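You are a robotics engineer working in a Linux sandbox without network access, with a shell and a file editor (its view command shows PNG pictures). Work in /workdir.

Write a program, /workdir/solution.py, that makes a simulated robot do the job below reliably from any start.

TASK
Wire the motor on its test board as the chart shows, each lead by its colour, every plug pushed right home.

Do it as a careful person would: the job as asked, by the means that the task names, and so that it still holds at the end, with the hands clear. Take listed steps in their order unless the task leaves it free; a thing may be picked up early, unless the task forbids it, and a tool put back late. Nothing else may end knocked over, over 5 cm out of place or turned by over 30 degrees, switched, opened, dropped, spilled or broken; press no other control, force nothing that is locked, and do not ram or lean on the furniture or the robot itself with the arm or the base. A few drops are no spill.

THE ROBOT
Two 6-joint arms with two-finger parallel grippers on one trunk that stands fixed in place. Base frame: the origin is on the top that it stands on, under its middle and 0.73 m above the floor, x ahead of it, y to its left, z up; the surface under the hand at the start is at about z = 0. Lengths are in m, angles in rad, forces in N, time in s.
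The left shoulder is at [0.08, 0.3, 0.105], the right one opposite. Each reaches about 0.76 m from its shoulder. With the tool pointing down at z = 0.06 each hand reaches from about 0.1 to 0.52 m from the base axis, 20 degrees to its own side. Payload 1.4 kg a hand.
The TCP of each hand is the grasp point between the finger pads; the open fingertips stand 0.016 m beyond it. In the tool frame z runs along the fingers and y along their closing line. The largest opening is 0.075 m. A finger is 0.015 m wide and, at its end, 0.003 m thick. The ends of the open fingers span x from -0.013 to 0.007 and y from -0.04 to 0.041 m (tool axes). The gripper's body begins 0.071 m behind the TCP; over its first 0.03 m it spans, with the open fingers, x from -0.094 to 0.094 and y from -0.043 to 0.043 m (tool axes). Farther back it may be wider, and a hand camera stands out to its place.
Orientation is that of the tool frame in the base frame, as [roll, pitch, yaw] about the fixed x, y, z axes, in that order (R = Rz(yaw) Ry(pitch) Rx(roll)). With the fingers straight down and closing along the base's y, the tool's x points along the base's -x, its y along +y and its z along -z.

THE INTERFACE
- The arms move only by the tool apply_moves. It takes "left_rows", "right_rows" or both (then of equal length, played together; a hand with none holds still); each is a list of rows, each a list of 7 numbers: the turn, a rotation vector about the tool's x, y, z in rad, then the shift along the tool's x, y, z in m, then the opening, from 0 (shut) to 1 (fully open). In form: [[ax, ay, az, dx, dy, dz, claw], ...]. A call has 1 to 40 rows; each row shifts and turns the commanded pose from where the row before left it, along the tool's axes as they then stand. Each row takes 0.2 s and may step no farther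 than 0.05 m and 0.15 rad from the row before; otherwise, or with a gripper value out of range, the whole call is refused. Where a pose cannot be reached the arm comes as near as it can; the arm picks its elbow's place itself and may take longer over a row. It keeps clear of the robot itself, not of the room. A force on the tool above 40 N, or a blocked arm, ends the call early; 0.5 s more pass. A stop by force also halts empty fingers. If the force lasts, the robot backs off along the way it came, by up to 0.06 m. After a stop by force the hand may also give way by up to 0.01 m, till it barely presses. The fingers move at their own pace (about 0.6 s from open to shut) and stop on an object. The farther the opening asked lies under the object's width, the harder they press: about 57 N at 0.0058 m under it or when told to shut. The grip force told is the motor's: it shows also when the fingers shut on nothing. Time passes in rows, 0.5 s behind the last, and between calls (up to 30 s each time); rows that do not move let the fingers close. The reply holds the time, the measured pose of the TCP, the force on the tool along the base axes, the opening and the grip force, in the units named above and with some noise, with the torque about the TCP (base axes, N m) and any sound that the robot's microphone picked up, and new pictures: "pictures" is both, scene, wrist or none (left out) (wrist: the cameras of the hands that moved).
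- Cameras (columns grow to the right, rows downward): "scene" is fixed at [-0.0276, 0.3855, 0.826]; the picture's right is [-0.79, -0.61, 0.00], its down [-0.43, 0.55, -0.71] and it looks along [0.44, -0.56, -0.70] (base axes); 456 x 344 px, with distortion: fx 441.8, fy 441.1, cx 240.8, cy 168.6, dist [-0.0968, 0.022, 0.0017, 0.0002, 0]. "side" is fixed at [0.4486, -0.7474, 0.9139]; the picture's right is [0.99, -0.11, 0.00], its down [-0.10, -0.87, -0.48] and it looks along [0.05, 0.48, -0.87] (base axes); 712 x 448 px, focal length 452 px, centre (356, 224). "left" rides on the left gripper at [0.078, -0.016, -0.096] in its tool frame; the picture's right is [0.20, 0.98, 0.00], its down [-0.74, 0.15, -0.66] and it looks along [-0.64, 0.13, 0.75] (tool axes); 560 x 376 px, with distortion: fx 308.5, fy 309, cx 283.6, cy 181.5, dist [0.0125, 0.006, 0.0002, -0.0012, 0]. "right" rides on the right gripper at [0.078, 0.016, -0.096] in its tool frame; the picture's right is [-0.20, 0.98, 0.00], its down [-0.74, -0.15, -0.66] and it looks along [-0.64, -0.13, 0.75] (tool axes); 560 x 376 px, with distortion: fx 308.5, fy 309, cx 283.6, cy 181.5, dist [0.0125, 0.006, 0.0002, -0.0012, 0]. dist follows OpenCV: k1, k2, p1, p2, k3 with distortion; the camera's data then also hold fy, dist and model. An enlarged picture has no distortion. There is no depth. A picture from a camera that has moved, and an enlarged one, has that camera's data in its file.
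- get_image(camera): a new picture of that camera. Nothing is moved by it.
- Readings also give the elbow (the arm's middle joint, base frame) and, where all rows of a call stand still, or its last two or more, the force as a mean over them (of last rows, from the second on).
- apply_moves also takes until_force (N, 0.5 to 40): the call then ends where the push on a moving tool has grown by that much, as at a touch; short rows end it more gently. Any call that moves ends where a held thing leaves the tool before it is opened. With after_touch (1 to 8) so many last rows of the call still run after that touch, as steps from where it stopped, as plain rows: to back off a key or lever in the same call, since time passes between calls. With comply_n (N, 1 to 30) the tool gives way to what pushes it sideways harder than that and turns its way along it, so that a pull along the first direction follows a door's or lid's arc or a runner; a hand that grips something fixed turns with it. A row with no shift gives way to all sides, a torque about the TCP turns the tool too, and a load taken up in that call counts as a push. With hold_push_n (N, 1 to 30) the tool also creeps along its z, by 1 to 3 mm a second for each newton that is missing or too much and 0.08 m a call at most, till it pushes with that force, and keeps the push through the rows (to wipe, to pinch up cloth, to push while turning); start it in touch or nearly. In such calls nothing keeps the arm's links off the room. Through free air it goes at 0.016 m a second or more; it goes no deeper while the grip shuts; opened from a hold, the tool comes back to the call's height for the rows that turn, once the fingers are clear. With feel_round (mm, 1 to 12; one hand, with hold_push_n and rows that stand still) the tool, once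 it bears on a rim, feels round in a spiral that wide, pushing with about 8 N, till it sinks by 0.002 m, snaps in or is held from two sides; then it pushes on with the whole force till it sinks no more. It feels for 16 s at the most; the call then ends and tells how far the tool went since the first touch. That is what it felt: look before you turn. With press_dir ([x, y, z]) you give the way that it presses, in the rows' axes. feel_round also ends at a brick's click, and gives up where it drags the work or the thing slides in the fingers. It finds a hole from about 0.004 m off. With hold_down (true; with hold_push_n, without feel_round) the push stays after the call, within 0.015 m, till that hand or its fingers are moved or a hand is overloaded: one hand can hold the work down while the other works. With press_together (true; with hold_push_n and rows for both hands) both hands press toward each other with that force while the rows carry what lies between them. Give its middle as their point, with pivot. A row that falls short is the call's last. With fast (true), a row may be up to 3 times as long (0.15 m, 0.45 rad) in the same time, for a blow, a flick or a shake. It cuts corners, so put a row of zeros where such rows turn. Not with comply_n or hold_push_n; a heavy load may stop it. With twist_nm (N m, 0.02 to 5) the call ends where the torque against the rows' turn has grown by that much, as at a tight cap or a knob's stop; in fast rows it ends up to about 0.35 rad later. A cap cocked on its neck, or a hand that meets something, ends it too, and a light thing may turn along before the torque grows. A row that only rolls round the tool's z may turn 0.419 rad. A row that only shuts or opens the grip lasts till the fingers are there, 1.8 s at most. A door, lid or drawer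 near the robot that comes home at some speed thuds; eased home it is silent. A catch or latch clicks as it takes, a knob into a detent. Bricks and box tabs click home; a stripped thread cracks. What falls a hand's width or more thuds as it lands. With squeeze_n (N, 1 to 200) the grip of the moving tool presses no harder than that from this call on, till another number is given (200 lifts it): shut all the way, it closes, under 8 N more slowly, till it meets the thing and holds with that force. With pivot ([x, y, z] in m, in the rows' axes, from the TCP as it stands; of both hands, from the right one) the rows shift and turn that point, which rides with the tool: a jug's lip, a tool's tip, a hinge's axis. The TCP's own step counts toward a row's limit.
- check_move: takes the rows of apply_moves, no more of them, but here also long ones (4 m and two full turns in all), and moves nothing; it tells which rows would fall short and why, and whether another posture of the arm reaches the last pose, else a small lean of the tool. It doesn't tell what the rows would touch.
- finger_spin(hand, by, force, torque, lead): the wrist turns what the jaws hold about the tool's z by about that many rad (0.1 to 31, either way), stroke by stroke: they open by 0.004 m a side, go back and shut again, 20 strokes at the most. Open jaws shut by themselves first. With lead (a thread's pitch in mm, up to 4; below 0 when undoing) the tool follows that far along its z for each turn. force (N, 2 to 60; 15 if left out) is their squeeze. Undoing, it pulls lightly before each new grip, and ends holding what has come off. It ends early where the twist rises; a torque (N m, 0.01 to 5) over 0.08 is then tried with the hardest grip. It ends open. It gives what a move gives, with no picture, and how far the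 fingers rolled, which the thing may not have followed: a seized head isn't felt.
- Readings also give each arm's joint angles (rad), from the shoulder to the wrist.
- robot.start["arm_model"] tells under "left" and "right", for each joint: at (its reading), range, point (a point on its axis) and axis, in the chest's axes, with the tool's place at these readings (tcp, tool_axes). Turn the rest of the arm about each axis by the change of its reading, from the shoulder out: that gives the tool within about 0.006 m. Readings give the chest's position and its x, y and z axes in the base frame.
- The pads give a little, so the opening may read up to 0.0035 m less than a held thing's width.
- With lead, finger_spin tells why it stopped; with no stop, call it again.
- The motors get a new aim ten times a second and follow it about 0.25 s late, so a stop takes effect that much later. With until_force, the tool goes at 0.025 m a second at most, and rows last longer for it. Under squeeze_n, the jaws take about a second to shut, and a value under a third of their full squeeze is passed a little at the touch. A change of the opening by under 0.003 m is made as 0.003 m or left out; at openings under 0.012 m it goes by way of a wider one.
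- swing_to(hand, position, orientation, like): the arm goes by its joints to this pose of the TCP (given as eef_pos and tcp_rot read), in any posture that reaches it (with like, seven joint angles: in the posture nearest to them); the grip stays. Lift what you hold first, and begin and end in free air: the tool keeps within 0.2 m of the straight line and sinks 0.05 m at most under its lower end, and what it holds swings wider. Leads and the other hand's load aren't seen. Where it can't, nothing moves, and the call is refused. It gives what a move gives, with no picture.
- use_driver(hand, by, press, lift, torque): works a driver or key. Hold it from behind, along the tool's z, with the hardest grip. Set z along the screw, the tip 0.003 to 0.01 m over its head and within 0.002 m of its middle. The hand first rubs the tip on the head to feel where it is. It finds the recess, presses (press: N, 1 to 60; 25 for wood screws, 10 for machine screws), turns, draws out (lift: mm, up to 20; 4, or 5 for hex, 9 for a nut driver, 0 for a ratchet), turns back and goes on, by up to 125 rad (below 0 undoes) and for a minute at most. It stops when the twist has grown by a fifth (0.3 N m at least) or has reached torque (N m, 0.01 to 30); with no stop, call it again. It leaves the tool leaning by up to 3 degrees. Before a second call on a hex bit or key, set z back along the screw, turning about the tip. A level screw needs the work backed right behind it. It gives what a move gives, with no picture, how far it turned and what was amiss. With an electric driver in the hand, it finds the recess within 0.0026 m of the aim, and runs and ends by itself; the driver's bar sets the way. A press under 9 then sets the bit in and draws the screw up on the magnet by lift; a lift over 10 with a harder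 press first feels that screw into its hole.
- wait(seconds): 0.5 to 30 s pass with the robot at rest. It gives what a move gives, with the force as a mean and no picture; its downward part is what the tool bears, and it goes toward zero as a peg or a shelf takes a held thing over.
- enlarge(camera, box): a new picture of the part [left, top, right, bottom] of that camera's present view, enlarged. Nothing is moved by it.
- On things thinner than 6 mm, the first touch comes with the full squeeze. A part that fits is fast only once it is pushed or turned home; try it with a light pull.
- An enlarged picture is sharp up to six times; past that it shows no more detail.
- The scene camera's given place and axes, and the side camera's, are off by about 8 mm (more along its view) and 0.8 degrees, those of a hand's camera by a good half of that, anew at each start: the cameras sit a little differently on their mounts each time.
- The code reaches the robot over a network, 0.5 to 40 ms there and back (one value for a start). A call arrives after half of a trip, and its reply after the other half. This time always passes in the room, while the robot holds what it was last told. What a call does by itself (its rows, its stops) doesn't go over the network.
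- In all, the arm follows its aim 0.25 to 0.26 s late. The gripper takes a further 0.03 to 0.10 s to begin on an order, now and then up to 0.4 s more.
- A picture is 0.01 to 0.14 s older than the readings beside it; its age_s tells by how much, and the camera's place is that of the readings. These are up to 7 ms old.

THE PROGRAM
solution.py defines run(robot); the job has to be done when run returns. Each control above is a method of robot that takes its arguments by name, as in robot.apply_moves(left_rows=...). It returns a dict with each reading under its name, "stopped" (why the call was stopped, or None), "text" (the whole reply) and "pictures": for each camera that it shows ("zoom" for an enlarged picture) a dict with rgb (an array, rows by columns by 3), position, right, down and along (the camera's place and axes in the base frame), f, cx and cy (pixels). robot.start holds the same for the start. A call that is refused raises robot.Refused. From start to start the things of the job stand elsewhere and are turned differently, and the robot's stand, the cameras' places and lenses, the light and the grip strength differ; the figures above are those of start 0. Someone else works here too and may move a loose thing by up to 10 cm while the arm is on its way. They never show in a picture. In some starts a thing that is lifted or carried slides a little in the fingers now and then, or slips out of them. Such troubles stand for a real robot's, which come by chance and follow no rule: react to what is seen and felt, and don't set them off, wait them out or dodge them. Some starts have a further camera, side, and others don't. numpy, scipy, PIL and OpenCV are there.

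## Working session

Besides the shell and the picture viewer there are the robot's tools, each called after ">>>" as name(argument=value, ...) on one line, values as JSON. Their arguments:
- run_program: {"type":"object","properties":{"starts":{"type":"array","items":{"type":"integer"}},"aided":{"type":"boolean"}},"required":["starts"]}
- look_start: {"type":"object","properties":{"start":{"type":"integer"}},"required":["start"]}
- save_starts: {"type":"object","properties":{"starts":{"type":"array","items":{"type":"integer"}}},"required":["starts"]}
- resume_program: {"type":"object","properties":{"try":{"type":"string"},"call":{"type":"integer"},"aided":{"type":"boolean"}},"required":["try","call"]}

Start 0 reads:
t: 0.0
left_eef_pos: [0.309, 0.295, 0.2922]
left_tcp_rot: [-3.124, 0.499, -3.137]
left_contact_force: [-0.4, 0.3, 0.0]
left_wrist_torque: [0.01, 0.02, -0.01]
left_finger_gap: 0.0749
left_gripper_force: 0.0
left_joint angles: [0.01, -0.166, 0.0, 1.297, 1.511, 1.56, 0.014]
left_elbow: [0.036, 0.3, 0.365]
right_eef_pos: [0.398, -0.2951, 0.1222]
right_tcp_rot: [3.131, -0.021, 3.136]
right_contact_force: [0.4, -0.8, 0.3]
right_wrist_torque: [0.03, 0.0, 0.04]
right_finger_gap: 0.0749
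right_gripper_force: 0.0
right_joint angles: [0.009, 0.452, 0.0, 1.283, 1.428, 1.56, 0.014]
right_elbow: [0.195, -0.299, 0.3432]
chest position: [-0.0, 0.0001, 0.1051]
chest axes: [[1.0, 0.0, 0.0], [0.0, 1.0, 0.0], [0.0, 0.0, 1.0]]
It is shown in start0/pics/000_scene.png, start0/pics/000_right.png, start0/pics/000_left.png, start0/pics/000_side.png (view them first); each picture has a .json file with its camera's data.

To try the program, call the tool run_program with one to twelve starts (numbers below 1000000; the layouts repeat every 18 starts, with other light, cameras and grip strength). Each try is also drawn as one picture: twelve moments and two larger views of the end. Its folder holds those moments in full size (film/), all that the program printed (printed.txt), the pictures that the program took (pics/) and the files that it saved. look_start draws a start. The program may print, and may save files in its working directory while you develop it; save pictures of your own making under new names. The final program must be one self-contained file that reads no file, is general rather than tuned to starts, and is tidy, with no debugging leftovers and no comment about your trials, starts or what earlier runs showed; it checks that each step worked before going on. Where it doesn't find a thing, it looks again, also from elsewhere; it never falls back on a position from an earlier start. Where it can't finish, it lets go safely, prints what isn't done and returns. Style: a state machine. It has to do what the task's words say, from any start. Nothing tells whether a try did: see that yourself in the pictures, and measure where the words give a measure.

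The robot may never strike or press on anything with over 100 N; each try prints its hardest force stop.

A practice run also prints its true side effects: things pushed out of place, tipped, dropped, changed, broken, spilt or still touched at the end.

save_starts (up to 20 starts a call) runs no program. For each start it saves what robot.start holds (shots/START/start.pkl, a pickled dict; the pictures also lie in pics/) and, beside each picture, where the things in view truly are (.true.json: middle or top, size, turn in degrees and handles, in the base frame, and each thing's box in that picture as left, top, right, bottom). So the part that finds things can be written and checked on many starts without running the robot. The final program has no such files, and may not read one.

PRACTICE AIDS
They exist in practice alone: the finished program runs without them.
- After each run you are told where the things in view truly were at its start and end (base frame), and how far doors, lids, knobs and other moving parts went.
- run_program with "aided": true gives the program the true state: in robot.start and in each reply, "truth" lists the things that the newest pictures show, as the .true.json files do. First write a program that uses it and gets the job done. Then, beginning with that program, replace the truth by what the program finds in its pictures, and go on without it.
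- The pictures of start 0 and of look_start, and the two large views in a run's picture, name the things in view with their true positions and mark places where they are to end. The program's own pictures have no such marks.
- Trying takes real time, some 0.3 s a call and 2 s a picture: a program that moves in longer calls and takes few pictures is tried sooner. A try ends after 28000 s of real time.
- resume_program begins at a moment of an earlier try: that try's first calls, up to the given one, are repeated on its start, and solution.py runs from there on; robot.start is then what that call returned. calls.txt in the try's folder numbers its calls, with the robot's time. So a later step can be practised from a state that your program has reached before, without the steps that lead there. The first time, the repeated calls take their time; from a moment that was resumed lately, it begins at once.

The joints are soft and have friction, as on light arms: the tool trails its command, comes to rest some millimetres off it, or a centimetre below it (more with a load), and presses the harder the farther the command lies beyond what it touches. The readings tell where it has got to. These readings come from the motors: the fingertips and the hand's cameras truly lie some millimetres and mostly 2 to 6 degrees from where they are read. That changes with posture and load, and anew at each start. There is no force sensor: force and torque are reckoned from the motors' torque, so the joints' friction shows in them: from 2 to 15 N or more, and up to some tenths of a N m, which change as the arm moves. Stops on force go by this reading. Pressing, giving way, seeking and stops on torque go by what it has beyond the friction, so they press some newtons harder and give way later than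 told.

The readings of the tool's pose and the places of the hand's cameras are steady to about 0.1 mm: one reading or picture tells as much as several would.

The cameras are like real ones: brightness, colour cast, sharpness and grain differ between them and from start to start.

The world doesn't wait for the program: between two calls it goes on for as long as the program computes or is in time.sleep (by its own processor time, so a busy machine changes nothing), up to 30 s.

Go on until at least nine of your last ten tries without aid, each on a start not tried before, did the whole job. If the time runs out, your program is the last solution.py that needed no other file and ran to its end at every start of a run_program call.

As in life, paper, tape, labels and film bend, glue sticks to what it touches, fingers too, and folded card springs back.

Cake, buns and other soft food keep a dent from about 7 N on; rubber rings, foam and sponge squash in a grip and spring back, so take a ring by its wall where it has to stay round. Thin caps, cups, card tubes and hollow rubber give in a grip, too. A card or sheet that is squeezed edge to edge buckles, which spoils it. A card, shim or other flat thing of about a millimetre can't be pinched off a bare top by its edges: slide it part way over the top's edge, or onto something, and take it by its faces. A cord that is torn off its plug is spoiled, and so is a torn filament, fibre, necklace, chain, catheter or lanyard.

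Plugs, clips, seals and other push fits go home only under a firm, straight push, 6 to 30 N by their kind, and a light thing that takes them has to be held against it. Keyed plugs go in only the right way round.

```bash
cd /workdir; ls -laR . | head -50; for f in start0/pics/*.json; do echo $f; cat $f; echo; done; nproc; free -g; python3 -c "import cv2, numpy, scipy; print(cv2.__version__, numpy.__version__, scipy.__version__)"; pip list 2>/dev/null
```

```text
.:
total 16
drwxr-xr-x  4 agent agent 4096 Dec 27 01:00 .
drwxr-xr-x 22 root  root  4096 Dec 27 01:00 ..
drwxr-xr-x  2 agent agent 4096 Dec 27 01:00 pics
drwxr-xr-x  3 agent agent 4096 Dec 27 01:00 start0

./pics:
total 8
drwxr-xr-x 2 agent agent 4096 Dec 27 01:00 .
drwxr-xr-x 4 agent agent 4096 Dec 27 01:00 ..

./start0:
total 12
drwxr-xr-x 3 agent agent 4096 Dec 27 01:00 .
drwxr-xr-x 4 agent agent 4096 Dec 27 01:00 ..
drwxr-xr-x 2 agent agent 4096 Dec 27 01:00 pics

./start0/pics:
total 1244
drwxr-xr-x 2 agent agent   4096 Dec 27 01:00 .
drwxr-xr-x 3 agent agent   4096 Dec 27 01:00 ..
-rw-r--r-- 1 agent agent    275 Jan  1  1970 000_left.json
-rw-r--r-- 1 agent agent 270016 Jan  1  1970 000_left.png
-rw-r--r-- 1 agent agent    277 Jan  1  1970 000_right.json
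-rw-r--r-- 1 agent agent 331741 Jan  1  1970 000_right.png
-rw-r--r-- 1 agent agent    275 Jan  1  1970 000_scene.json
-rw-r--r-- 1 agent agent 258397 Jan  1  1970 000_scene.png
-rw-r--r-- 1 agent agent    199 Jan  1  1970 000_side.json
-rw-r--r-- 1 agent agent 384924 Jan  1  1970 000_side.png
start0/pics/000_left.json
{"position": [0.1939, 0.2796, 0.3399], "right": [-0.1749, 0.978, -0.1139], "down": [0.3338, 0.1678, 0.9276], "along": [0.9263, 0.1242, -0.3558], "f": 308.5, "cx": 283.6, "cy": 181.5, "fy": 309.0, "dist": [0.0125, 0.006, 0.0002, -0.0012, 0], "model": "radial", "age_s": 0.048}
start0/pics/000_right.json
{"position": [0.3221, -0.2791, 0.2196], "right": [0.2095, 0.9778, 0.0045], "down": [0.7502, -0.1637, 0.6407], "along": [0.6272, -0.1309, -0.7678], "f": 308.5, "cx": 283.6, "cy": 181.5, "fy": 309.0, "dist": [0.0125, 0.006, 0.0002, -0.0012, 0], "model": "radial", "age_s": 0.033}
start0/pics/000_scene.json
{"position": [-0.0276, 0.3855, 0.826], "right": [-0.7894, -0.6139, 0.0], "down": [-0.4301, 0.5531, -0.7135], "along": [0.438, -0.5633, -0.7006], "f": 441.8, "cx": 240.8, "cy": 168.6, "fy": 441.1, "dist": [-0.0968, 0.022, 0.0017, 0.0002, 0], "model": "radial", "age_s": 0.114}
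start0/pics/000_side.json
{"position": [0.4486, -0.7474, 0.9139], "right": [0.9936, -0.1126, 0.0], "down": [-0.0985, -0.8692, -0.4846], "along": [0.0546, 0.4815, -0.8747], "f": 452.4, "cx": 356.0, "cy": 224.0, "age_s": 0.086}
2
               total        used        free      shared  buff/cache   available
Mem:               3           0           3           0           0           3
Swap:              0           0           0
4.12.0 2.3.5 1.16.1
```

View /workdir/start0/pics/000_scene.png

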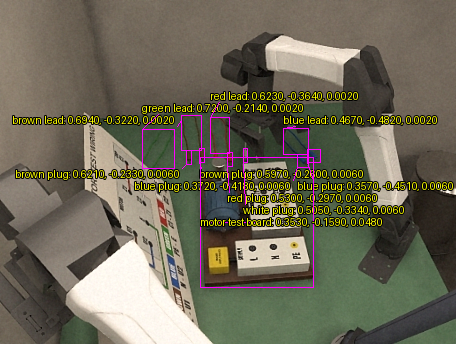

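View /workdir/start0/pics/000_right.png

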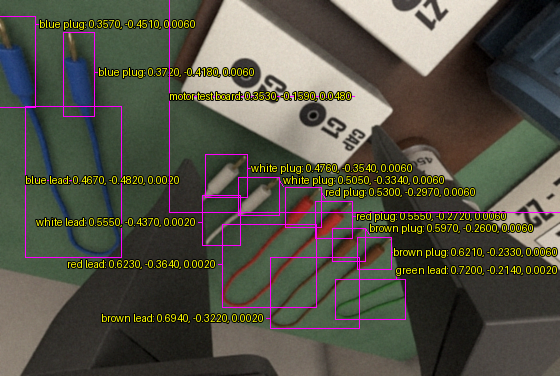

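View /workdir/start0/pics/000_left.png

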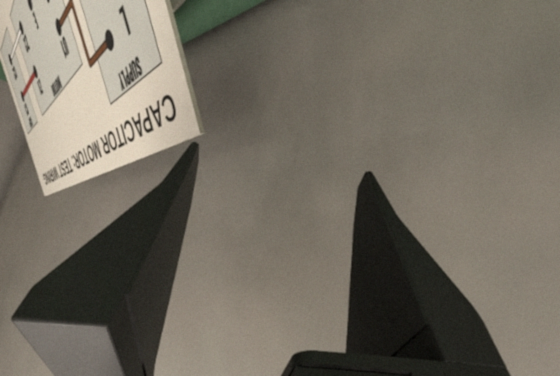

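View /workdir/start0/pics/000_side.png

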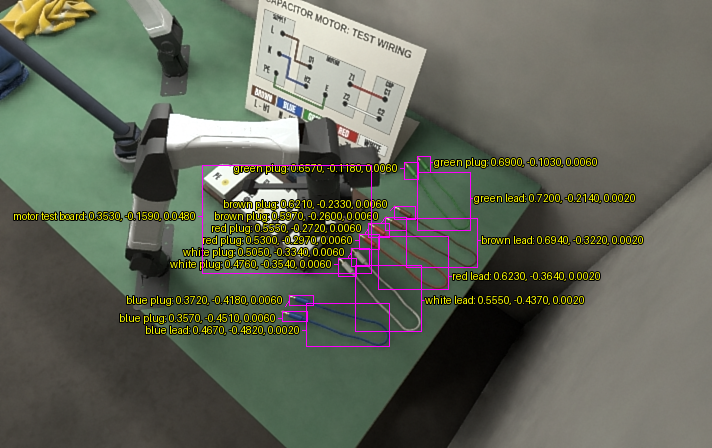

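>>> save_starts(starts=[0,1,2,3,4,5,6,7,8,9,10,11,12,13,14,15,16,17])

```text
shots/0: start.pkl, pics/000_scene.true.json, pics/000_right.true.json, pics/000_left.true.json, pics/000_side.true.json
shots/1: start.pkl, pics/000_scene.true.json, pics/000_right.true.json, pics/000_left.true.json, pics/000_side.true.json
shots/2: start.pkl, pics/000_scene.true.json, pics/000_right.true.json, pics/000_left.true.json, pics/000_side.true.json
shots/3: start.pkl, pics/000_scene.true.json, pics/000_right.true.json, pics/000_left.true.json, pics/000_side.true.json
shots/4: start.pkl, pics/000_scene.true.json, pics/000_right.true.json, pics/000_left.true.json, pics/000_side.true.json
shots/5: start.pkl, pics/000_scene.true.json, pics/000_right.true.json, pics/000_left.true.json, pics/000_side.true.json
shots/6: start.pkl, pics/000_scene.true.json, pics/000_right.true.json, pics/000_left.true.json, pics/000_side.true.json
shots/7: start.pkl, pics/000_scene.true.json, pics/000_right.true.json, pics/000_left.true.json, pics/000_side.true.json
shots/8: start.pkl, pics/000_scene.true.json, pics/000_right.true.json, pics/000_left.true.json, pics/000_side.true.json
shots/9: start.pkl, pics/000_scene.true.json, pics/000_right.true.json, pics/000_left.true.json, pics/000_side.true.json
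shots/10: start.pkl, pics/000_scene.true.json, pics/000_right.true.json, pics/000_left.true.json, pics/000_side.true.json
shots/11: start.pkl, pics/000_scene.true.json, pics/000_right.true.json, pics/000_left.true.json, pics/000_side.true.json
shots/12: start.pkl, pics/000_scene.true.json, pics/000_right.true.json, pics/000_left.true.json, pics/000_side.true.json
shots/13: start.pkl, pics/000_scene.true.json, pics/000_right.true.json, pics/000_left.true.json, pics/000_side.true.json
shots/14: start.pkl, pics/000_scene.true.json, pics/000_right.true.json, pics/000_left.true.json, pics/000_side.true.json
shots/15: start.pkl, pics/000_scene.true.json, pics/000_right.true.json, pics/000_left.true.json, pics/000_side.true.json
shots/16: start.pkl, pics/000_scene.true.json, pics/000_right.true.json, pics/000_left.true.json, pics/000_side.true.json
shots/17: start.pkl, pics/000_scene.true.json, pics/000_right.true.json, pics/000_left.true.json, pics/000_side.true.json
```

```bash
cd /workdir; ls shots/0/pics shots/1/pics; python3 -c "
import pickle,json
d=pickle.load(open('shots/0/start.pkl','rb'))
for k,v in d.items():
    if k=='pictures':
        for c,p in v.items(): print(c,{kk:(vv if kk!='rgb' else vv.shape) for kk,vv in p.items()})
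    else: print(k,v)
"; cat shots/0/pics/000_side.true.json
```

```text
shots/0/pics:
000_left.json
000_left.png
000_left.true.json
000_right.json
000_right.png
000_right.true.json
000_scene.json
000_scene.png
000_scene.true.json
000_side.json
000_side.png
000_side.true.json

shots/1/pics:
000_left.json
000_left.png
000_left.true.json
000_right.json
000_right.png
000_right.true.json
000_scene.json
000_scene.png
000_scene.true.json
000_side.json
000_side.png
000_side.true.json
stopped None
text t: 0.0
left_eef_pos: [0.309, 0.295, 0.2922]
left_tcp_rot: [-3.124, 0.499, -3.137]
left_contact_force: [-0.4, 0.3, 0.0]
left_wrist_torque: [0.01, 0.02, -0.01]
left_finger_gap: 0.0749
left_gripper_force: 0.0
left_joint angles: [0.01, -0.166, 0.0, 1.297, 1.511, 1.56, 0.014]
left_elbow: [0.036, 0.3, 0.365]
right_eef_pos: [0.398, -0.2951, 0.1222]
right_tcp_rot: [3.131, -0.021, 3.136]
right_contact_force: [0.4, -0.8, 0.3]
right_wrist_torque: [0.03, 0.0, 0.04]
right_finger_gap: 0.0749
right_gripper_force: 0.0
right_joint angles: [0.009, 0.452, 0.0, 1.283, 1.428, 1.56, 0.014]
right_elbow: [0.195, -0.299, 0.3432]
chest position: [-0.0, 0.0001, 0.1051]
chest axes: [[1.0, 0.0, 0.0], [0.0, 1.0, 0.0], [0.0, 0.0, 1.0]]
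t 0.0
left_eef_pos [0.309, 0.295, 0.2922]
left_tcp_rot [-3.124, 0.499, -3.137]
left_contact_force [-0.4, 0.3, 0.0]
left_wrist_torque [0.01, 0.02, -0.01]
left_finger_gap 0.0749
left_gripper_force 0.0
left_joint angles [0.01, -0.166, 0.0, 1.297, 1.511, 1.56, 0.014]
left_elbow [0.036, 0.3, 0.365]
right_eef_pos [0.398, -0.2951, 0.1222]
right_tcp_rot [3.131, -0.021, 3.136]
right_contact_force [0.4, -0.8, 0.3]
right_wrist_torque [0.03, 0.0, 0.04]
right_finger_gap 0.0749
right_gripper_force 0.0
right_joint angles [0.009, 0.452, 0.0, 1.283, 1.428, 1.56, 0.014]
right_elbow [0.195, -0.299, 0.3432]
chest position [-0.0, 0.0001, 0.1051]
chest axes [[1.0, 0.0, 0.0], [0.0, 1.0, 0.0], [0.0, 0.0, 1.0]]
scene {'position': array([-0.0276,  0.3855,  0.826 ]), 'right': array([-0.7894, -0.6139,  0.    ]), 'down': array([-0.4301,  0.5531, -0.7135]), 'along': array([ 0.438 , -0.5633, -0.7006]), 'f': 441.8, 'cx': 240.8, 'cy': 168.6, 'fy': 441.1, 'dist': array([-0.0968,  0.022 ,  0.0017,  0.0002,  0.    ]), 'model': 'radial', 'age_s': 0.114, 'rgb': (344, 456, 3)}
right {'position': array([ 0.3221, -0.2791,  0.2196]), 'right': array([0.2095, 0.9778, 0.0045]), 'down': array([ 0.7502, -0.1637,  0.6407]), 'along': array([ 0.6272, -0.1309, -0.7678]), 'f': 308.5, 'cx': 283.6, 'cy': 181.5, 'fy': 309.0, 'dist': array([ 0.0125,  0.006 ,  0.0002, -0.0012,  0.    ]), 'model': 'radial', 'age_s': 0.033, 'rgb': (376, 560, 3)}
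left {'position': array([0.1939, 0.2796, 0.3399]), 'right': array([-0.1749,  0.978 , -0.1139]), 'down': array([0.3338, 0.1678, 0.9276]), 'along': array([ 0.9263,  0.1242, -0.3558]), 'f': 308.5, 'cx': 283.6, 'cy': 181.5, 'fy': 309.0, 'dist': array([ 0.0125,  0.006 ,  0.0002, -0.0012,  0.    ]), 'model': 'radial', 'age_s': 0.048, 'rgb': (376, 560, 3)}
side {'position': array([ 0.4486, -0.7474,  0.9139]), 'right': array([ 0.9936, -0.1126,  0.    ]), 'down': array([-0.0985, -0.8692, -0.4846]), 'along': array([ 0.0546,  0.4815, -0.8747]), 'f': 452.4, 'cx': 356.0, 'cy': 224.0, 'age_s': 0.086, 'rgb': (448, 712, 3)}
arm_model {'left': {'at': [0.011, -0.16563, 0.0, 1.29608, 1.51163, 1.56102, 0.01449], 'range': [[-2.58309, 3.01942], [-1.53589, 2.05949], [0.0, 0.0], [0.03491, 3.05433], [-1.53589, 1.53589], [0.03491, 3.10669], [-2.05949, 2.05949]], 'point': [[0.06, 0.3, -0.0409], [0.08, 0.2998, 0.0], [0.08, 0.2998, 0.0], [0.0365, 0.3002, 0.2604], [0.2325, 0.2981, 0.4191], [0.3026, 0.2973, 0.3731], [0.2849, 0.2972, 0.3232]], 'axis': [[0.0, 0.0, -1.0], [0.011, 0.9999, 0.0], [0.0, 0.0, 0.0], [0.011, 0.9999, 0.0], [0.011, 0.9999, 0.0], [0.8778, -0.0097, 0.479], [-0.4788, 0.0151, 0.8778]], 'slides': [False, False, False, False, False, False, False], 'tcp': [0.309, 0.295, 0.1871], 'tool_axes': [[-0.8779, -0.0048, -0.4788], [0.003, 0.9999, -0.0156], [0.4788, -0.0151, -0.8778]]}, 'right': {'at': [0.00785, 0.45204, 0.0, 1.28299, 1.42698, 1.56032, 0.01379], 'range': [[-2.58309, 3.01942], [-1.53589, 2.05949], [0.0, 0.0], [0.03491, 3.05433], [-1.53589, 1.53589], [0.03491, 3.10669], [-2.05949, 2.05949]], 'point': [[0.06, -0.3, -0.0409], [0.08, -0.2998, 0.0], [0.08, -0.2998, 0.0], [0.1953, -0.2989, 0.2375], [0.4468, -0.2969, 0.2567], [0.4848, -0.2967, 0.1819], [0.4446, -0.2966, 0.1474]], 'axis':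 [[0.0, 0.0, 1.0], [-0.0079, 1.0, 0.0], [0.0, 0.0, 0.0], [-0.0079, 1.0, 0.0], [-0.0079, 1.0, 0.0], [-0.9998, -0.0079, 0.0204], [-0.0205, 0.0104, -0.9997]], 'slides': [False, False, False, False, False, False, False], 'tcp': [0.3979, -0.295, 0.0173], 'tool_axes': [[-0.9998, 0.0059, 0.0205], [0.0061, 0.9999, 0.0102], [-0.0205, 0.0104, -0.9997]]}}
{"time_s": 0.0, "things": [{"name": "brown lead", "centre": [0.694, -0.322, 0.002], "corners": [[0.616, -0.277, 0.006], [0.74, -0.382, 0.002], [0.761, -0.36, 0.002], [0.64, -0.25, 0.006]], "top_z": 0.006, "box": [406, 218, 477, 267]}, {"name": "brown plug", "centre": [0.597, -0.26, 0.006], "size": [0.012, 0.012, 0.055], "yaw": 55.0, "tilt": 90, "foot_top_z": [0.0, 0.012], "box": [385, 217, 406, 230]}, {"name": "brown plug", "centre": [0.621, -0.233, 0.006], "size": [0.012, 0.012, 0.055], "yaw": 50.0, "tilt": 90, "foot_top_z": [0.0, 0.012], "box": [394, 206, 415, 219]}, {"name": "blue lead", "centre": [0.467, -0.482, 0.002], "corners": [[0.38, -0.461, 0.006], [0.529, -0.527, 0.002], [0.541, -0.501, 0.002], [0.395, -0.429, 0.006]], "top_z": 0.006, "box": [306, 303, 389, 346]}, {"name": "blue plug", "centre": [0.357, -0.451, 0.006], "size": [0.012, 0.012, 0.055], "yaw": 67.0, "tilt": 90, "foot_top_z": [0.0, 0.012], "box": [282, 311, 307, 321]}, {"name": "blue plug", "centre": [0.372, -0.418, 0.006], "size": [0.012, 0.012, 0.055], "yaw": 67.0, "tilt": 90, "foot_top_z": [0.0, 0.012], "box": [289, 295, 313, 305]}, {"name": "green lead", "centre": [0.72, -0.214, 0.002], "corners": [[0.737, -0.288, 0.002], [0.765, -0.277, 0.002], [0.701, -0.127, 0.006], [0.668, -0.141, 0.006]], "top_z": 0.006, "box": [417, 172, 470, 230]}, {"name": "green plug", "centre": [0.657, -0.118, 0.006], "size": [0.012, 0.012, 0.055], "yaw": 30.0, "tilt": 90, "foot_top_z":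 [0.0, 0.012], "box": [404, 162, 418, 179]}, {"name": "green plug", "centre": [0.69, -0.103, 0.006], "size": [0.012, 0.012, 0.055], "yaw": 26.0, "tilt": 90, "foot_top_z": [0.0, 0.012], "box": [417, 156, 430, 172]}, {"name": "red lead", "centre": [0.623, -0.364, 0.002], "corners": [[0.548, -0.315, 0.006], [0.665, -0.424, 0.002], [0.686, -0.407, 0.002], [0.574, -0.29, 0.006]], "top_z": 0.006, "box": [378, 236, 448, 289]}, {"name": "red plug", "centre": [0.53, -0.297, 0.006], "size": [0.012, 0.012, 0.055], "yaw": 117.0, "tilt": 90, "foot_top_z": [0.0, 0.012], "box": [359, 234, 379, 249]}, {"name": "red plug", "centre": [0.555, -0.272, 0.006], "size": [0.012, 0.012, 0.055], "yaw": -141.0, "tilt": 90, "foot_top_z": [0.0, 0.012], "box": [368, 223, 389, 237]}, {"name": "white lead", "centre": [0.555, -0.437, 0.002], "corners": [[0.586, -0.506, 0.002], [0.611, -0.49, 0.002], [0.52, -0.355, 0.006], [0.49, -0.375, 0.006]], "top_z": 0.006, "box": [355, 265, 421, 331]}, {"name": "white plug", "centre": [0.476, -0.354, 0.006], "size": [0.012, 0.012, 0.055], "yaw": 41.0, "tilt": 90, "foot_top_z": [0.0, 0.012], "box": [338, 258, 356, 276]}, {"name": "white plug", "centre": [0.505, -0.334, 0.006], "size": [0.012, 0.012, 0.055], "yaw": 37.0, "tilt": 90, "foot_top_z": [0.0, 0.012], "box": [351, 248, 369, 266]}, {"name": "motor test board", "centre": [0.353, -0.159, 0.048], "size": [0.33, 0.23, 0.096], "yaw": -47.0, "tilt": 0, "foot_top_z": [0.0, 0.096], "box": [202, 165, 371, 273]}]}
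```

```bash
cd /workdir; mkdir -p w; cat > w/mont.py <<'E'
import pickle,cv2,numpy as np,sys
def tile(ims,cols):
    h=max(i.shape[0] for i in ims);w=max(i.shape[1] for i in ims)
    rows=(len(ims)+cols-1)//cols
    o=np.zeros((rows*h,cols*w,3),np.uint8)
    for k,i in enumerate(ims):
        o[k//cols*h:k//cols*h+i.shape[0],k%cols*w:k%cols*w+i.shape[1]]=i
    return o
if __name__=='__main__':
  for cam in ['scene','side']:
    ims=[]
    for s in range(18):
        d=pickle.load(open(f'shots/{s}/start.pkl','rb'))
        if cam in d['pictures']:
            im=d['pictures'][cam]['rgb'][:,:,::-1].copy()
            cv2.putText(im,str(s),(5,25),0,0.8,(0,255,255),2)
            ims.append(im)
    if cam=='scene':
        cv2.imwrite('w/m_scene_a.png',tile(ims[:9],3));cv2.imwrite('w/m_scene_b.png',tile(ims[9:],3))
    else:
        print(len(ims));cv2.imwrite('w/m_side.png',tile(ims[:6],2))
E
python3 w/mont.py; python3 -c "
import pickle,json,glob
for s in range(18):
    d=pickle.load(open(f'shots/{s}/start.pkl','rb'))
    th={}
    for f in glob.glob(f'shots/{s}/pics/*.true.json'):
        for t in json.load(open(f))['things']:
            th[(t['name'],tuple(t['centre']))]=t
    print(s,list(d['pictures']),d['left_eef_pos'],d['right_eef_pos'],d['pictures']['scene']['position'],d['pictures']['scene']['rgb'].shape,d['pictures']['right']['rgb'].shape,d['pictures']['right']['f'])
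    print('   ',[(t['name'],t['centre'],t.get('yaw'),t.get('size')) for t in th.values() if 'lead' not in t['name'] and 'plug' not in t['name']])
    print('   ',[(t['name'][:-5],t['centre'][:2]) for t in th.values() if 'plug' in t['name']])
"
```

```text
18
0 ['scene', 'right', 'left', 'side'] [0.309, 0.295, 0.2922] [0.398, -0.2951, 0.1222] [-0.0276  0.3855  0.826 ] (344, 456, 3) (376, 560, 3) 308.5
    [('motor test board', [0.353, -0.159, 0.048], -47.0, [0.33, 0.23, 0.096])]
    [('brown', [0.597, -0.26]), ('brown', [0.621, -0.233]), ('blue', [0.357, -0.451]), ('blue', [0.372, -0.418]), ('green', [0.657, -0.118]), ('green', [0.69, -0.103]), ('red', [0.53, -0.297]), ('red', [0.555, -0.272]), ('white', [0.476, -0.354]), ('white', [0.505, -0.334])]
1 ['scene', 'right', 'left', 'side'] [0.3974, 0.2948, 0.1138] [0.3982, -0.2947, 0.1222] [0.4674 0.0082 1.0116] (344, 456, 3) (376, 560, 3) 308.5
    [('motor test board', [0.282, 0.168, 0.048], -87.0, [0.33, 0.23, 0.096])]
    [('brown', [0.396, -0.152]), ('brown', [0.432, -0.148]), ('blue', [0.108, -0.134]), ('blue', [0.142, -0.123]), ('green', [0.468, -0.118]), ('green', [0.504, -0.119]), ('red', [0.319, -0.073]), ('red', [0.351, -0.07]), ('white', [0.201, -0.089]), ('white', [0.234, -0.077])]
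2 ['scene', 'right', 'left', 'side'] [0.3975, 0.2944, 0.119] [0.3972, -0.2947, 0.1255] [0.2545 0.092  1.0318] (344, 456, 3) (376, 560, 3) 308.5
    [('wiring chart', [0.539, 0.192, 0.133], -90.0, [0.42, 0.193, 0.265])]
    [('brown', [0.405, -0.181]), ('brown', [0.418, -0.183]), ('blue', [0.144, -0.132]), ('blue', [0.18, -0.135]), ('green', [0.485, -0.115]), ('green', [0.52, -0.116]), ('red', [0.371, -0.085]), ('red', [0.406, -0.076]), ('white', [0.279, -0.072]), ('white', [0.312, -0.058])]
3 ['scene', 'right', 'left', 'side'] [0.3102, 0.2955, 0.18] [0.398, -0.2944, 0.1218] [ 0.5405 -0.11    1.0816] (344, 456, 3) (376, 560, 3) 308.5
    [('motor test board', [0.353, -0.158, 0.048], -48.0, [0.33, 0.23, 0.096])]
    [('brown', [0.583, -0.247]), ('brown', [0.605, -0.219]), ('blue', [0.389, -0.444]), ('blue', [0.419, -0.424]), ('green', [0.622, -0.189]), ('green', [0.649, -0.165]), ('red', [0.528, -0.294]), ('red', [0.554, -0.269]), ('white', [0.499, -0.362]), ('white', [0.527, -0.339])]
4 ['scene', 'right', 'left', 'side'] [0.3976, 0.2941, 0.1056] [0.3978, -0.2951, 0.1253] [-0.2389 -0.4565  0.7188] (344, 456, 3) (376, 560, 3) 308.5
    [('wiring chart', [0.528, 0.176, 0.133], -92.0, [0.42, 0.193, 0.265])]
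    [('brown', [0.368, -0.187]), ('brown', [0.429, -0.175]), ('blue', [0.13, -0.1]), ('blue', [0.149, -0.092]), ('green', [0.464, -0.097]), ('green', [0.5, -0.1]), ('red', [0.351, -0.103]), ('red', [0.387, -0.104]), ('white', [0.242, -0.072]), ('white', [0.263, -0.084])]
5 ['scene', 'right', 'left', 'side'] [0.3091, 0.2943, 0.1802] [0.3979, -0.2943, 0.1216] [0.0504 0.0393 1.0265] (344, 456, 3) (376, 560, 3) 308.5
    [('motor test board', [0.335, -0.139, 0.048], -46.0, [0.33, 0.23, 0.096])]
    [('brown', [0.568, -0.229]), ('brown', [0.593, -0.202]), ('blue', [0.401, -0.371]), ('blue', [0.427, -0.346]), ('green', [0.609, -0.177]), ('green', [0.635, -0.152]), ('red', [0.534, -0.29]), ('red', [0.559, -0.264]), ('white', [0.48, -0.339]), ('white', [0.503, -0.311])]
6 ['scene', 'right', 'left', 'side'] [0.398, 0.2944, 0.1093] [0.1864, -0.6297, 0.1174] [-0.0721  0.4196  0.8369] (344, 456, 3) (376, 560, 3) 308.5
    [('wiring chart', [0.563, -0.101, 0.133], -88.0, [0.42, 0.193, 0.265])]
    [('brown', [0.386, -0.48]), ('brown', [0.423, -0.48]), ('blue', [0.143, -0.406]), ('green', [0.538, -0.394]), ('green', [0.574, -0.396]), ('red', [0.396, -0.41]), ('red', [0.431, -0.403]), ('white', [0.235, -0.446]), ('white', [0.27, -0.44])]
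7 ['scene', 'right', 'left', 'side'] [0.3095, 0.2954, 0.1797] [0.1579, -0.5386, 0.1263] [-0.0359 -0.1006  1.0482] (344, 456, 3) (376, 560, 3) 308.5
    [('wiring chart', [0.501, 0.07, 0.133], -49.0, [0.42, 0.193, 0.265])]
    [('brown', [0.579, -0.244]), ('brown', [0.607, -0.221]), ('blue', [0.366, -0.452]), ('blue', [0.399, -0.436]), ('green', [0.672, -0.211]), ('green', [0.696, -0.185]), ('red', [0.543, -0.304]), ('red', [0.568, -0.278]), ('white', [0.447, -0.377]), ('white', [0.472, -0.351])]
8 ['scene', 'right', 'left', 'side'] [0.3982, 0.2944, 0.1083] [0.3973, -0.2943, 0.1216] [-0.048  -0.0072  0.9877] (344, 456, 3) (376, 560, 3) 308.5
    [('motor test board', [0.302, 0.118, 0.048], -81.0, [0.33, 0.23, 0.096])]
    [('brown', [0.439, -0.189]), ('brown', [0.473, -0.193]), ('blue', [0.209, -0.118]), ('blue', [0.244, -0.11]), ('green', [0.546, -0.195]), ('green', [0.569, -0.21]), ('red', [0.371, -0.154]), ('red', [0.407, -0.152]), ('white', [0.301, -0.174]), ('white', [0.337, -0.175])]
9 ['scene', 'right', 'left', 'side'] [0.3973, 0.2945, 0.1147] [0.3978, -0.294, 0.1222] [0.1033 0.068  1.0089] (344, 456, 3) (376, 560, 3) 308.5
    [('motor test board', [0.326, 0.131, 0.048], -85.0, [0.33, 0.23, 0.096])]
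    [('brown', [0.412, -0.09]), ('brown', [0.446, -0.102]), ('blue', [0.219, -0.107]), ('blue', [0.249, -0.128]), ('green', [0.523, -0.156]), ('green', [0.555, -0.173]), ('red', [0.379, -0.186]), ('red', [0.408, -0.191]), ('white', [0.296, -0.163]), ('white', [0.32, -0.161])]
10 ['scene', 'right', 'left', 'side'] [0.3977, 0.294, 0.1148] [0.3982, -0.2945, 0.1221] [-4.9100e-02  6.0000e-04  1.0041e+00] (344, 456, 3) (376, 560, 3) 308.5
    [('motor test board', [0.273, 0.171, 0.048], -83.0, [0.33, 0.23, 0.096])]
    [('brown', [0.394, -0.168]), ('brown', [0.43, -0.163]), ('blue', [0.124, -0.063]), ('blue', [0.16, -0.064]), ('green', [0.495, -0.16]), ('green', [0.531, -0.164]), ('red', [0.314, -0.114]), ('red', [0.35, -0.114]), ('white', [0.224, -0.091]), ('white', [0.26, -0.096])]
11 ['scene', 'right', 'left', 'side'] [0.3974, 0.2948, 0.1143] [0.3978, -0.2957, 0.1221] [-0.0761 -0.0068  0.6338] (344, 456, 3) (376, 560, 3) 308.5
    [('wiring chart', [0.526, 0.219, 0.133], -93.0, [0.42, 0.193, 0.265])]
    [('brown', [0.389, -0.158]), ('brown', [0.425, -0.156]), ('blue', [0.213, -0.048]), ('blue', [0.248, -0.045]), ('green', [0.507, -0.096]), ('green', [0.541, -0.084]), ('red', [0.375, -0.052]), ('red', [0.407, -0.07]), ('white', [0.261, -0.174]), ('white', [0.294, -0.16])]
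12 ['scene', 'right', 'left', 'side'] [0.3978, 0.2948, 0.1144] [0.3984, -0.2945, 0.1222] [7.0000e-04 1.2820e-01 1.0024e+00] (344, 456, 3) (376, 560, 3) 308.5
    [('motor test board', [0.341, 0.121, 0.048], -92.0, [0.33, 0.23, 0.096])]
    [('brown', [0.357, -0.094]), ('brown', [0.393, -0.096]), ('blue', [0.193, -0.166]), ('blue', [0.223, -0.145]), ('green', [0.586, -0.173]), ('green', [0.618, -0.188]), ('red', [0.363, -0.198]), ('red', [0.411, -0.182]), ('white', [0.276, -0.166]), ('white', [0.311, -0.178])]
13 ['scene', 'right', 'left', 'side'] [0.3979, 0.2949, 0.1142] [0.3986, -0.2951, 0.122] [-0.0973 -0.0293  0.9982] (344, 456, 3) (376, 560, 3) 308.5
    [('motor test board', [0.292, 0.136, 0.048], -90.0, [0.33, 0.23, 0.096])]
    [('brown', [0.396, -0.154]), ('brown', [0.432, -0.157]), ('blue', [0.134, -0.103]), ('blue', [0.167, -0.09]), ('green', [0.486, -0.156]), ('green', [0.52, -0.147]), ('red', [0.343, -0.082]), ('red', [0.379, -0.083]), ('white', [0.227, -0.1]), ('white', [0.262, -0.102])]
14 ['scene', 'right', 'left', 'side'] [0.3976, 0.2944, 0.1141] [0.3982, -0.2947, 0.122] [-0.0825 -0.0015  0.6253] (344, 456, 3) (376, 560, 3) 308.5
    [('wiring chart', [0.545, 0.192, 0.133], -92.0, [0.42, 0.193, 0.265])]
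    [('brown', [0.401, -0.086]), ('brown', [0.436, -0.083]), ('blue', [0.186, -0.066]), ('blue', [0.219, -0.05]), ('green', [0.505, -0.098]), ('green', [0.541, -0.106]), ('red', [0.33, -0.167]), ('red', [0.351, -0.172]), ('white', [0.24, -0.169]), ('white', [0.276, -0.17])]
15 ['scene', 'right', 'left', 'side'] [0.3973, 0.2949, 0.1146] [0.3983, -0.295, 0.1223] [-0.0848 -0.0107  0.6237] (344, 456, 3) (376, 560, 3) 308.5
    [('motor test board', [0.302, 0.12, 0.048], -88.0, [0.33, 0.23, 0.096])]
    [('brown', [0.437, -0.2]), ('brown', [0.487, -0.196]), ('blue', [0.219, -0.189]), ('blue', [0.251, -0.205]), ('green', [0.586, -0.168]), ('green', [0.619, -0.154]), ('red', [0.396, -0.116]), ('red', [0.424, -0.094]), ('white', [0.278, -0.106]), ('white', [0.314, -0.11])]
16 ['scene', 'right', 'left', 'side'] [0.3979, 0.2942, 0.1161] [0.3974, -0.2945, 0.1232] [0.0549 0.1274 1.0202] (344, 456, 3) (376, 560, 3) 308.5
    [('motor test board', [0.299, 0.119, 0.048], -92.0, [0.33, 0.23, 0.096])]
    [('brown', [0.468, -0.174]), ('brown', [0.48, -0.178]), ('blue', [0.169, -0.113]), ('blue', [0.204, -0.121]), ('green', [0.556, -0.193]), ('green', [0.591, -0.201]), ('red', [0.398, -0.215]), ('red', [0.423, -0.222]), ('white', [0.26, -0.148]), ('white', [0.289, -0.126])]
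17 ['scene', 'right', 'left', 'side'] [0.3956, 0.2945, 0.1079] [0.3976, -0.2952, 0.1276] [-0.095  -0.0075  0.6137] (344, 456, 3) (376, 560, 3) 308.5
    [('wiring chart', [0.549, 0.158, 0.133], -85.0, [0.42, 0.193, 0.265])]
    [('brown', [0.398, -0.132]), ('brown', [0.433, -0.141]), ('blue', [0.126, -0.061]), ('blue', [0.162, -0.064]), ('green', [0.472, -0.113]), ('green', [0.506, -0.124]), ('red', [0.374, -0.067]), ('red', [0.409, -0.058]), ('white', [0.22, -0.082]), ('white', [0.256, -0.088])]
```

View /workdir/w/m_scene_a.png

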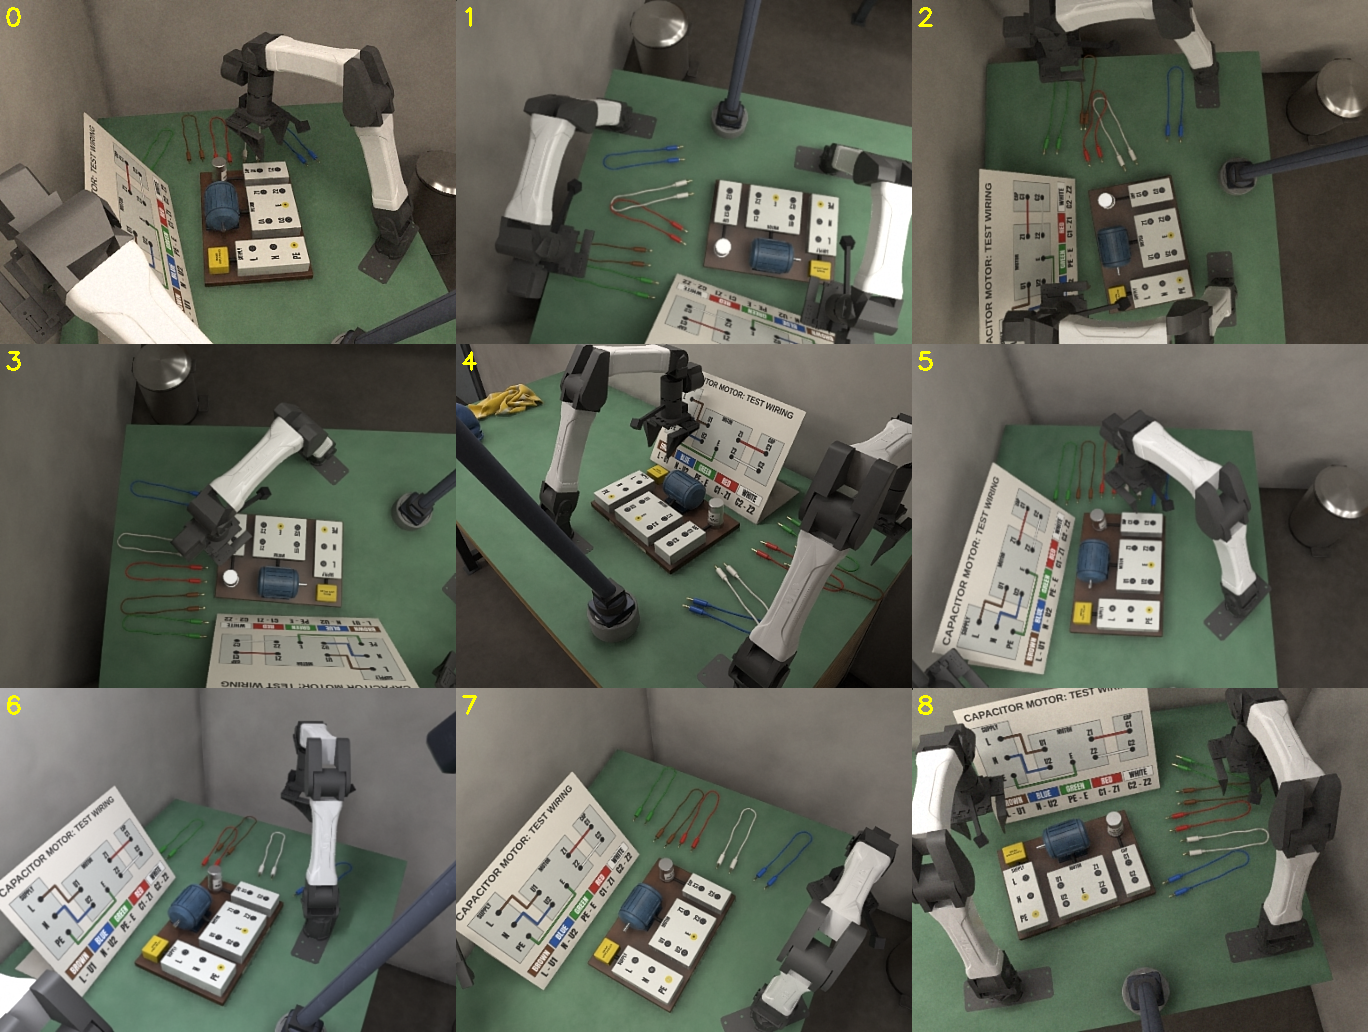

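View /workdir/w/m_scene_b.png

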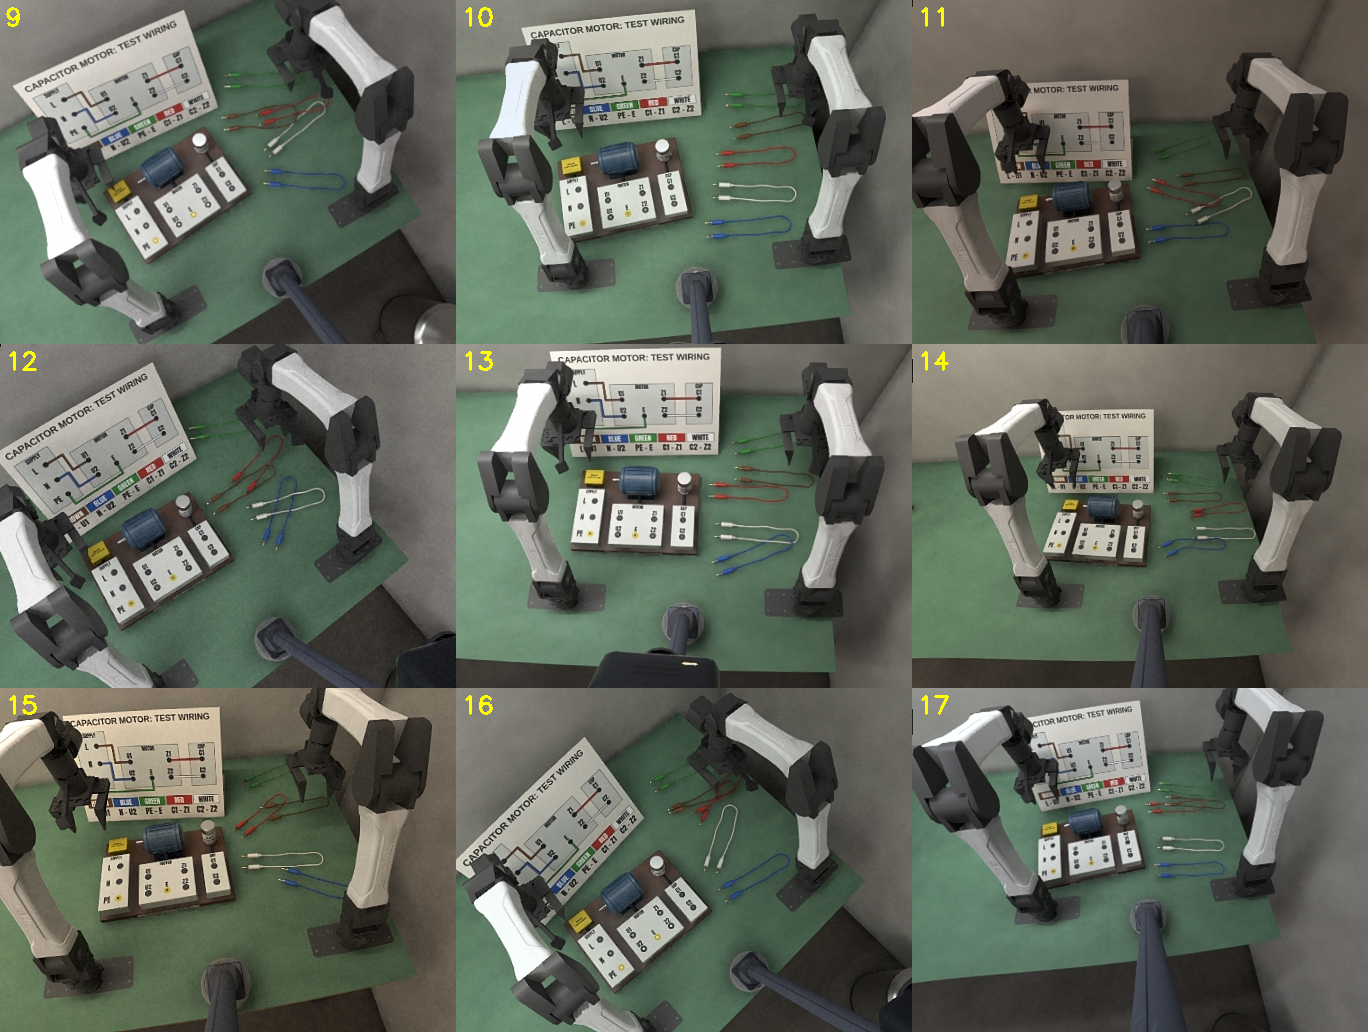

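View /workdir/w/m_side.png

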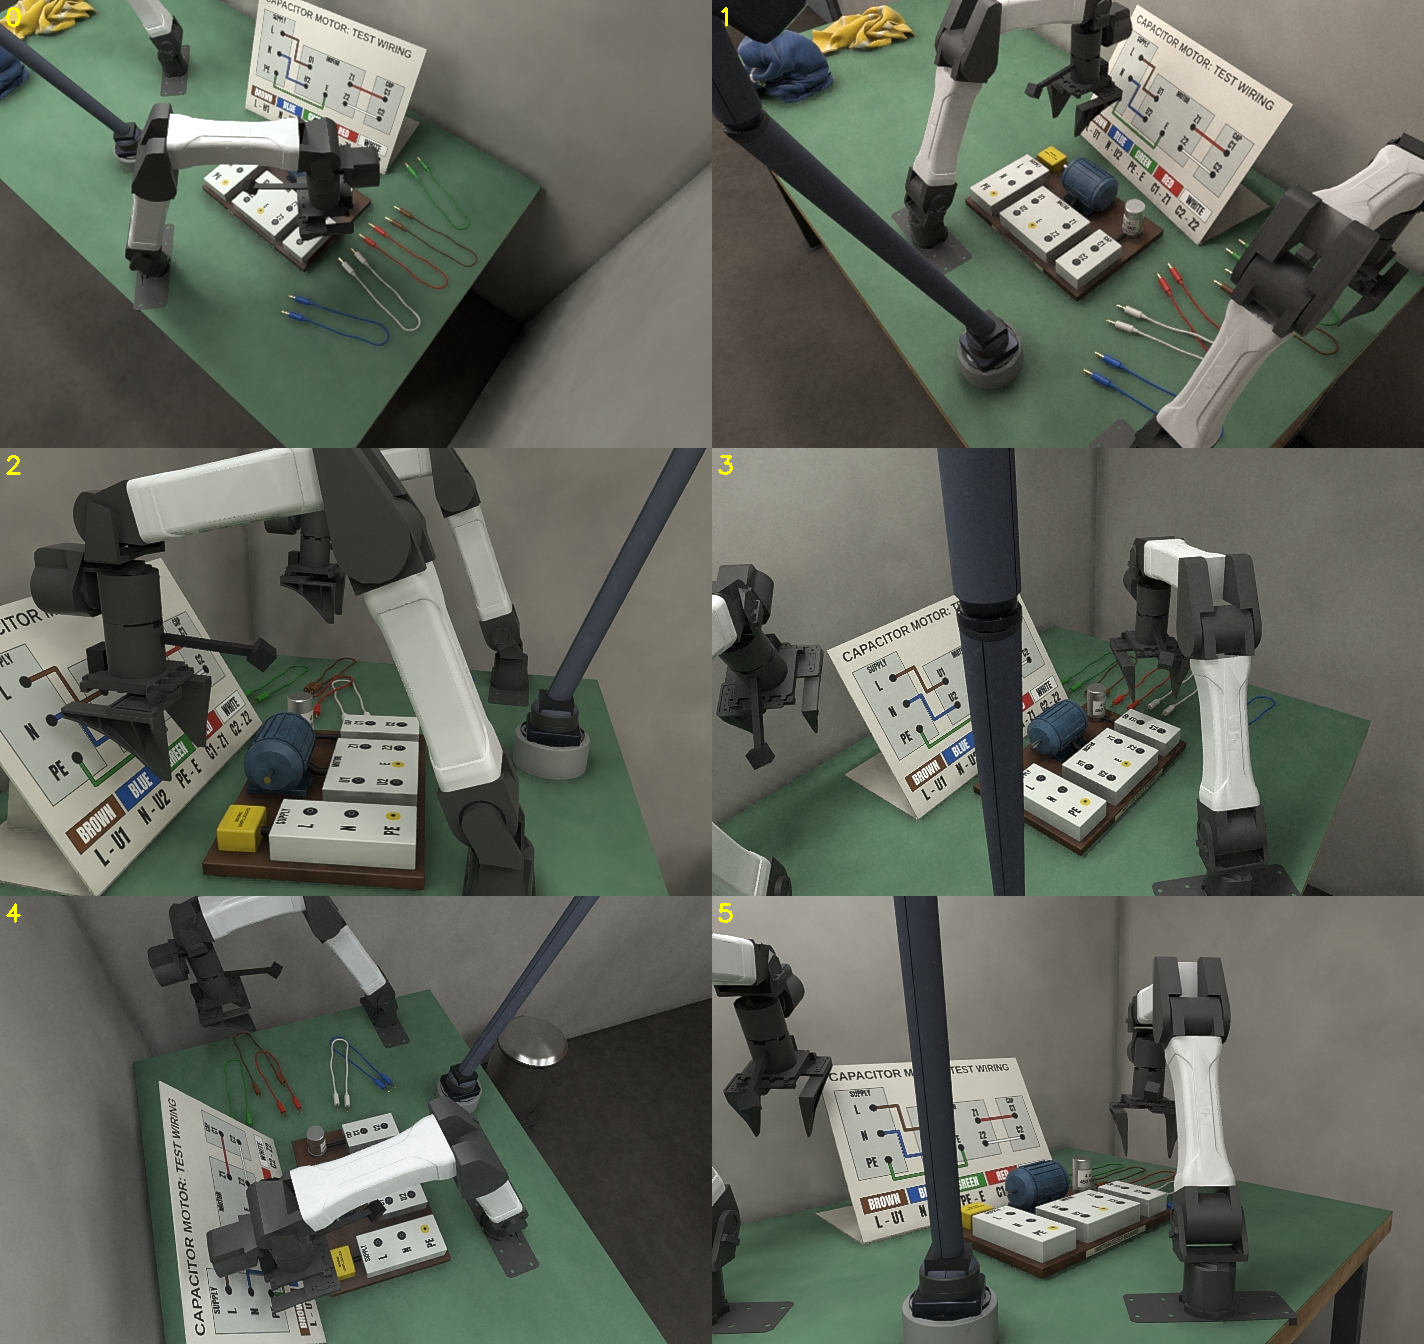

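```bash
cd /workdir; cat > w/base.py <<'E'
import time
import numpy as np, cv2
from scipy.spatial.transform import Rotation as Rot
def pose_of(r,h):
    T=np.eye(4);T[:3,:3]=Rot.from_euler('xyz',r[h+'_tcp_rot']).as_matrix();T[:3,3]=r[h+'_eef_pos'];return T
def rows_between(A,B,claw,step=0.04,turn=0.12):
    rv=Rot.from_matrix(A[:3,:3].T@B[:3,:3]).as_rotvec()
    n=max(1,int(np.ceil(max(np.linalg.norm(rv)/turn,np.linalg.norm(B[:3,3]-A[:3,3])/step))))
    rows=[];R=A[:3,:3].copy();dp=(B[:3,3]-A[:3,3])/n
    for i in range(n):
        rows.append([*(rv/n),*(R.T@dp),claw]);R=R@Rot.from_rotvec(rv/n).as_matrix()
    return [[float(v) for v in r] for r in rows]
def mk(p,yaw=0,tilt=0):
    T=np.eye(4);T[:3,:3]=Rot.from_euler('z',yaw,degrees=True).as_matrix()@Rot.from_euler('y',-tilt,degrees=True).as_matrix()@np.diag([-1.,1,-1]);T[:3,3]=p;return T
E
cat w/base.py > solution.py; cat >> solution.py <<'E'
def run(robot):
    r=robot.start
    t0=time.time()
    def show(r,h,tag):
        print(tag,round(time.time()-t0,1),r['t'],r[h+'_eef_pos'],r[h+'_tcp_rot'],r[h+'_contact_force'],r[h+'_joint angles'],r['stopped'])
    C={h:pose_of(r,h) for h in('left','right')}
    def go(h,T,claw=1,**k):
        rows=rows_between(C[h],T,claw);C[h]=T
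        r=robot.apply_moves(**{h+'_rows':rows},**k);show(r,h,'go '+str(T[:3,3]));return r
    z=robot.enlarge(camera='side',box=[20,100,290,350]);print(z['text']);print({k:v for k,v in z['pictures']['zoom'].items() if k!='rgb'},z['pictures']['zoom']['rgb'].shape)
    go('left',mk([0.33,0.29,0.16]),0)
    r=robot.apply_moves(left_rows=[[0,0,0,0,0,0,0]]*3);show(r,'left','still');print(r['text'])
    robot.enlarge(camera='side',box=[60,60,360,340])
    robot.get_image(camera='left')
    go('left',mk([0.33,0.29,0.16],90),0.4)
    robot.enlarge(camera='side',box=[60,60,360,340])
    go('left',mk([0.33,0.29,0.16],0),1)
    r=go('left',mk([0.27,0.17,0.16],0,-15),1,pictures='wrist')
    z=robot.enlarge(camera='left',box=[140,50,420,238]);print(z['text']);print({k:v for k,v in z['pictures']['zoom'].items() if k!='rgb'},z['pictures']['zoom']['rgb'].shape)
    r=go('right',mk([0.36,-0.14,0.12],60,0),1,pictures='wrist')
    z=robot.enlarge(camera='right',box=[140,50,420,238])
    r=robot.check_move(right_rows=[[0,0.8,0,0,0,0,1],[0,0,3,0,0,0,1]]);print(r)
    r=robot.wait(seconds=5);show(r,'right','wait')
    print(time.time()-t0)
E
```

```text
(no output)
```

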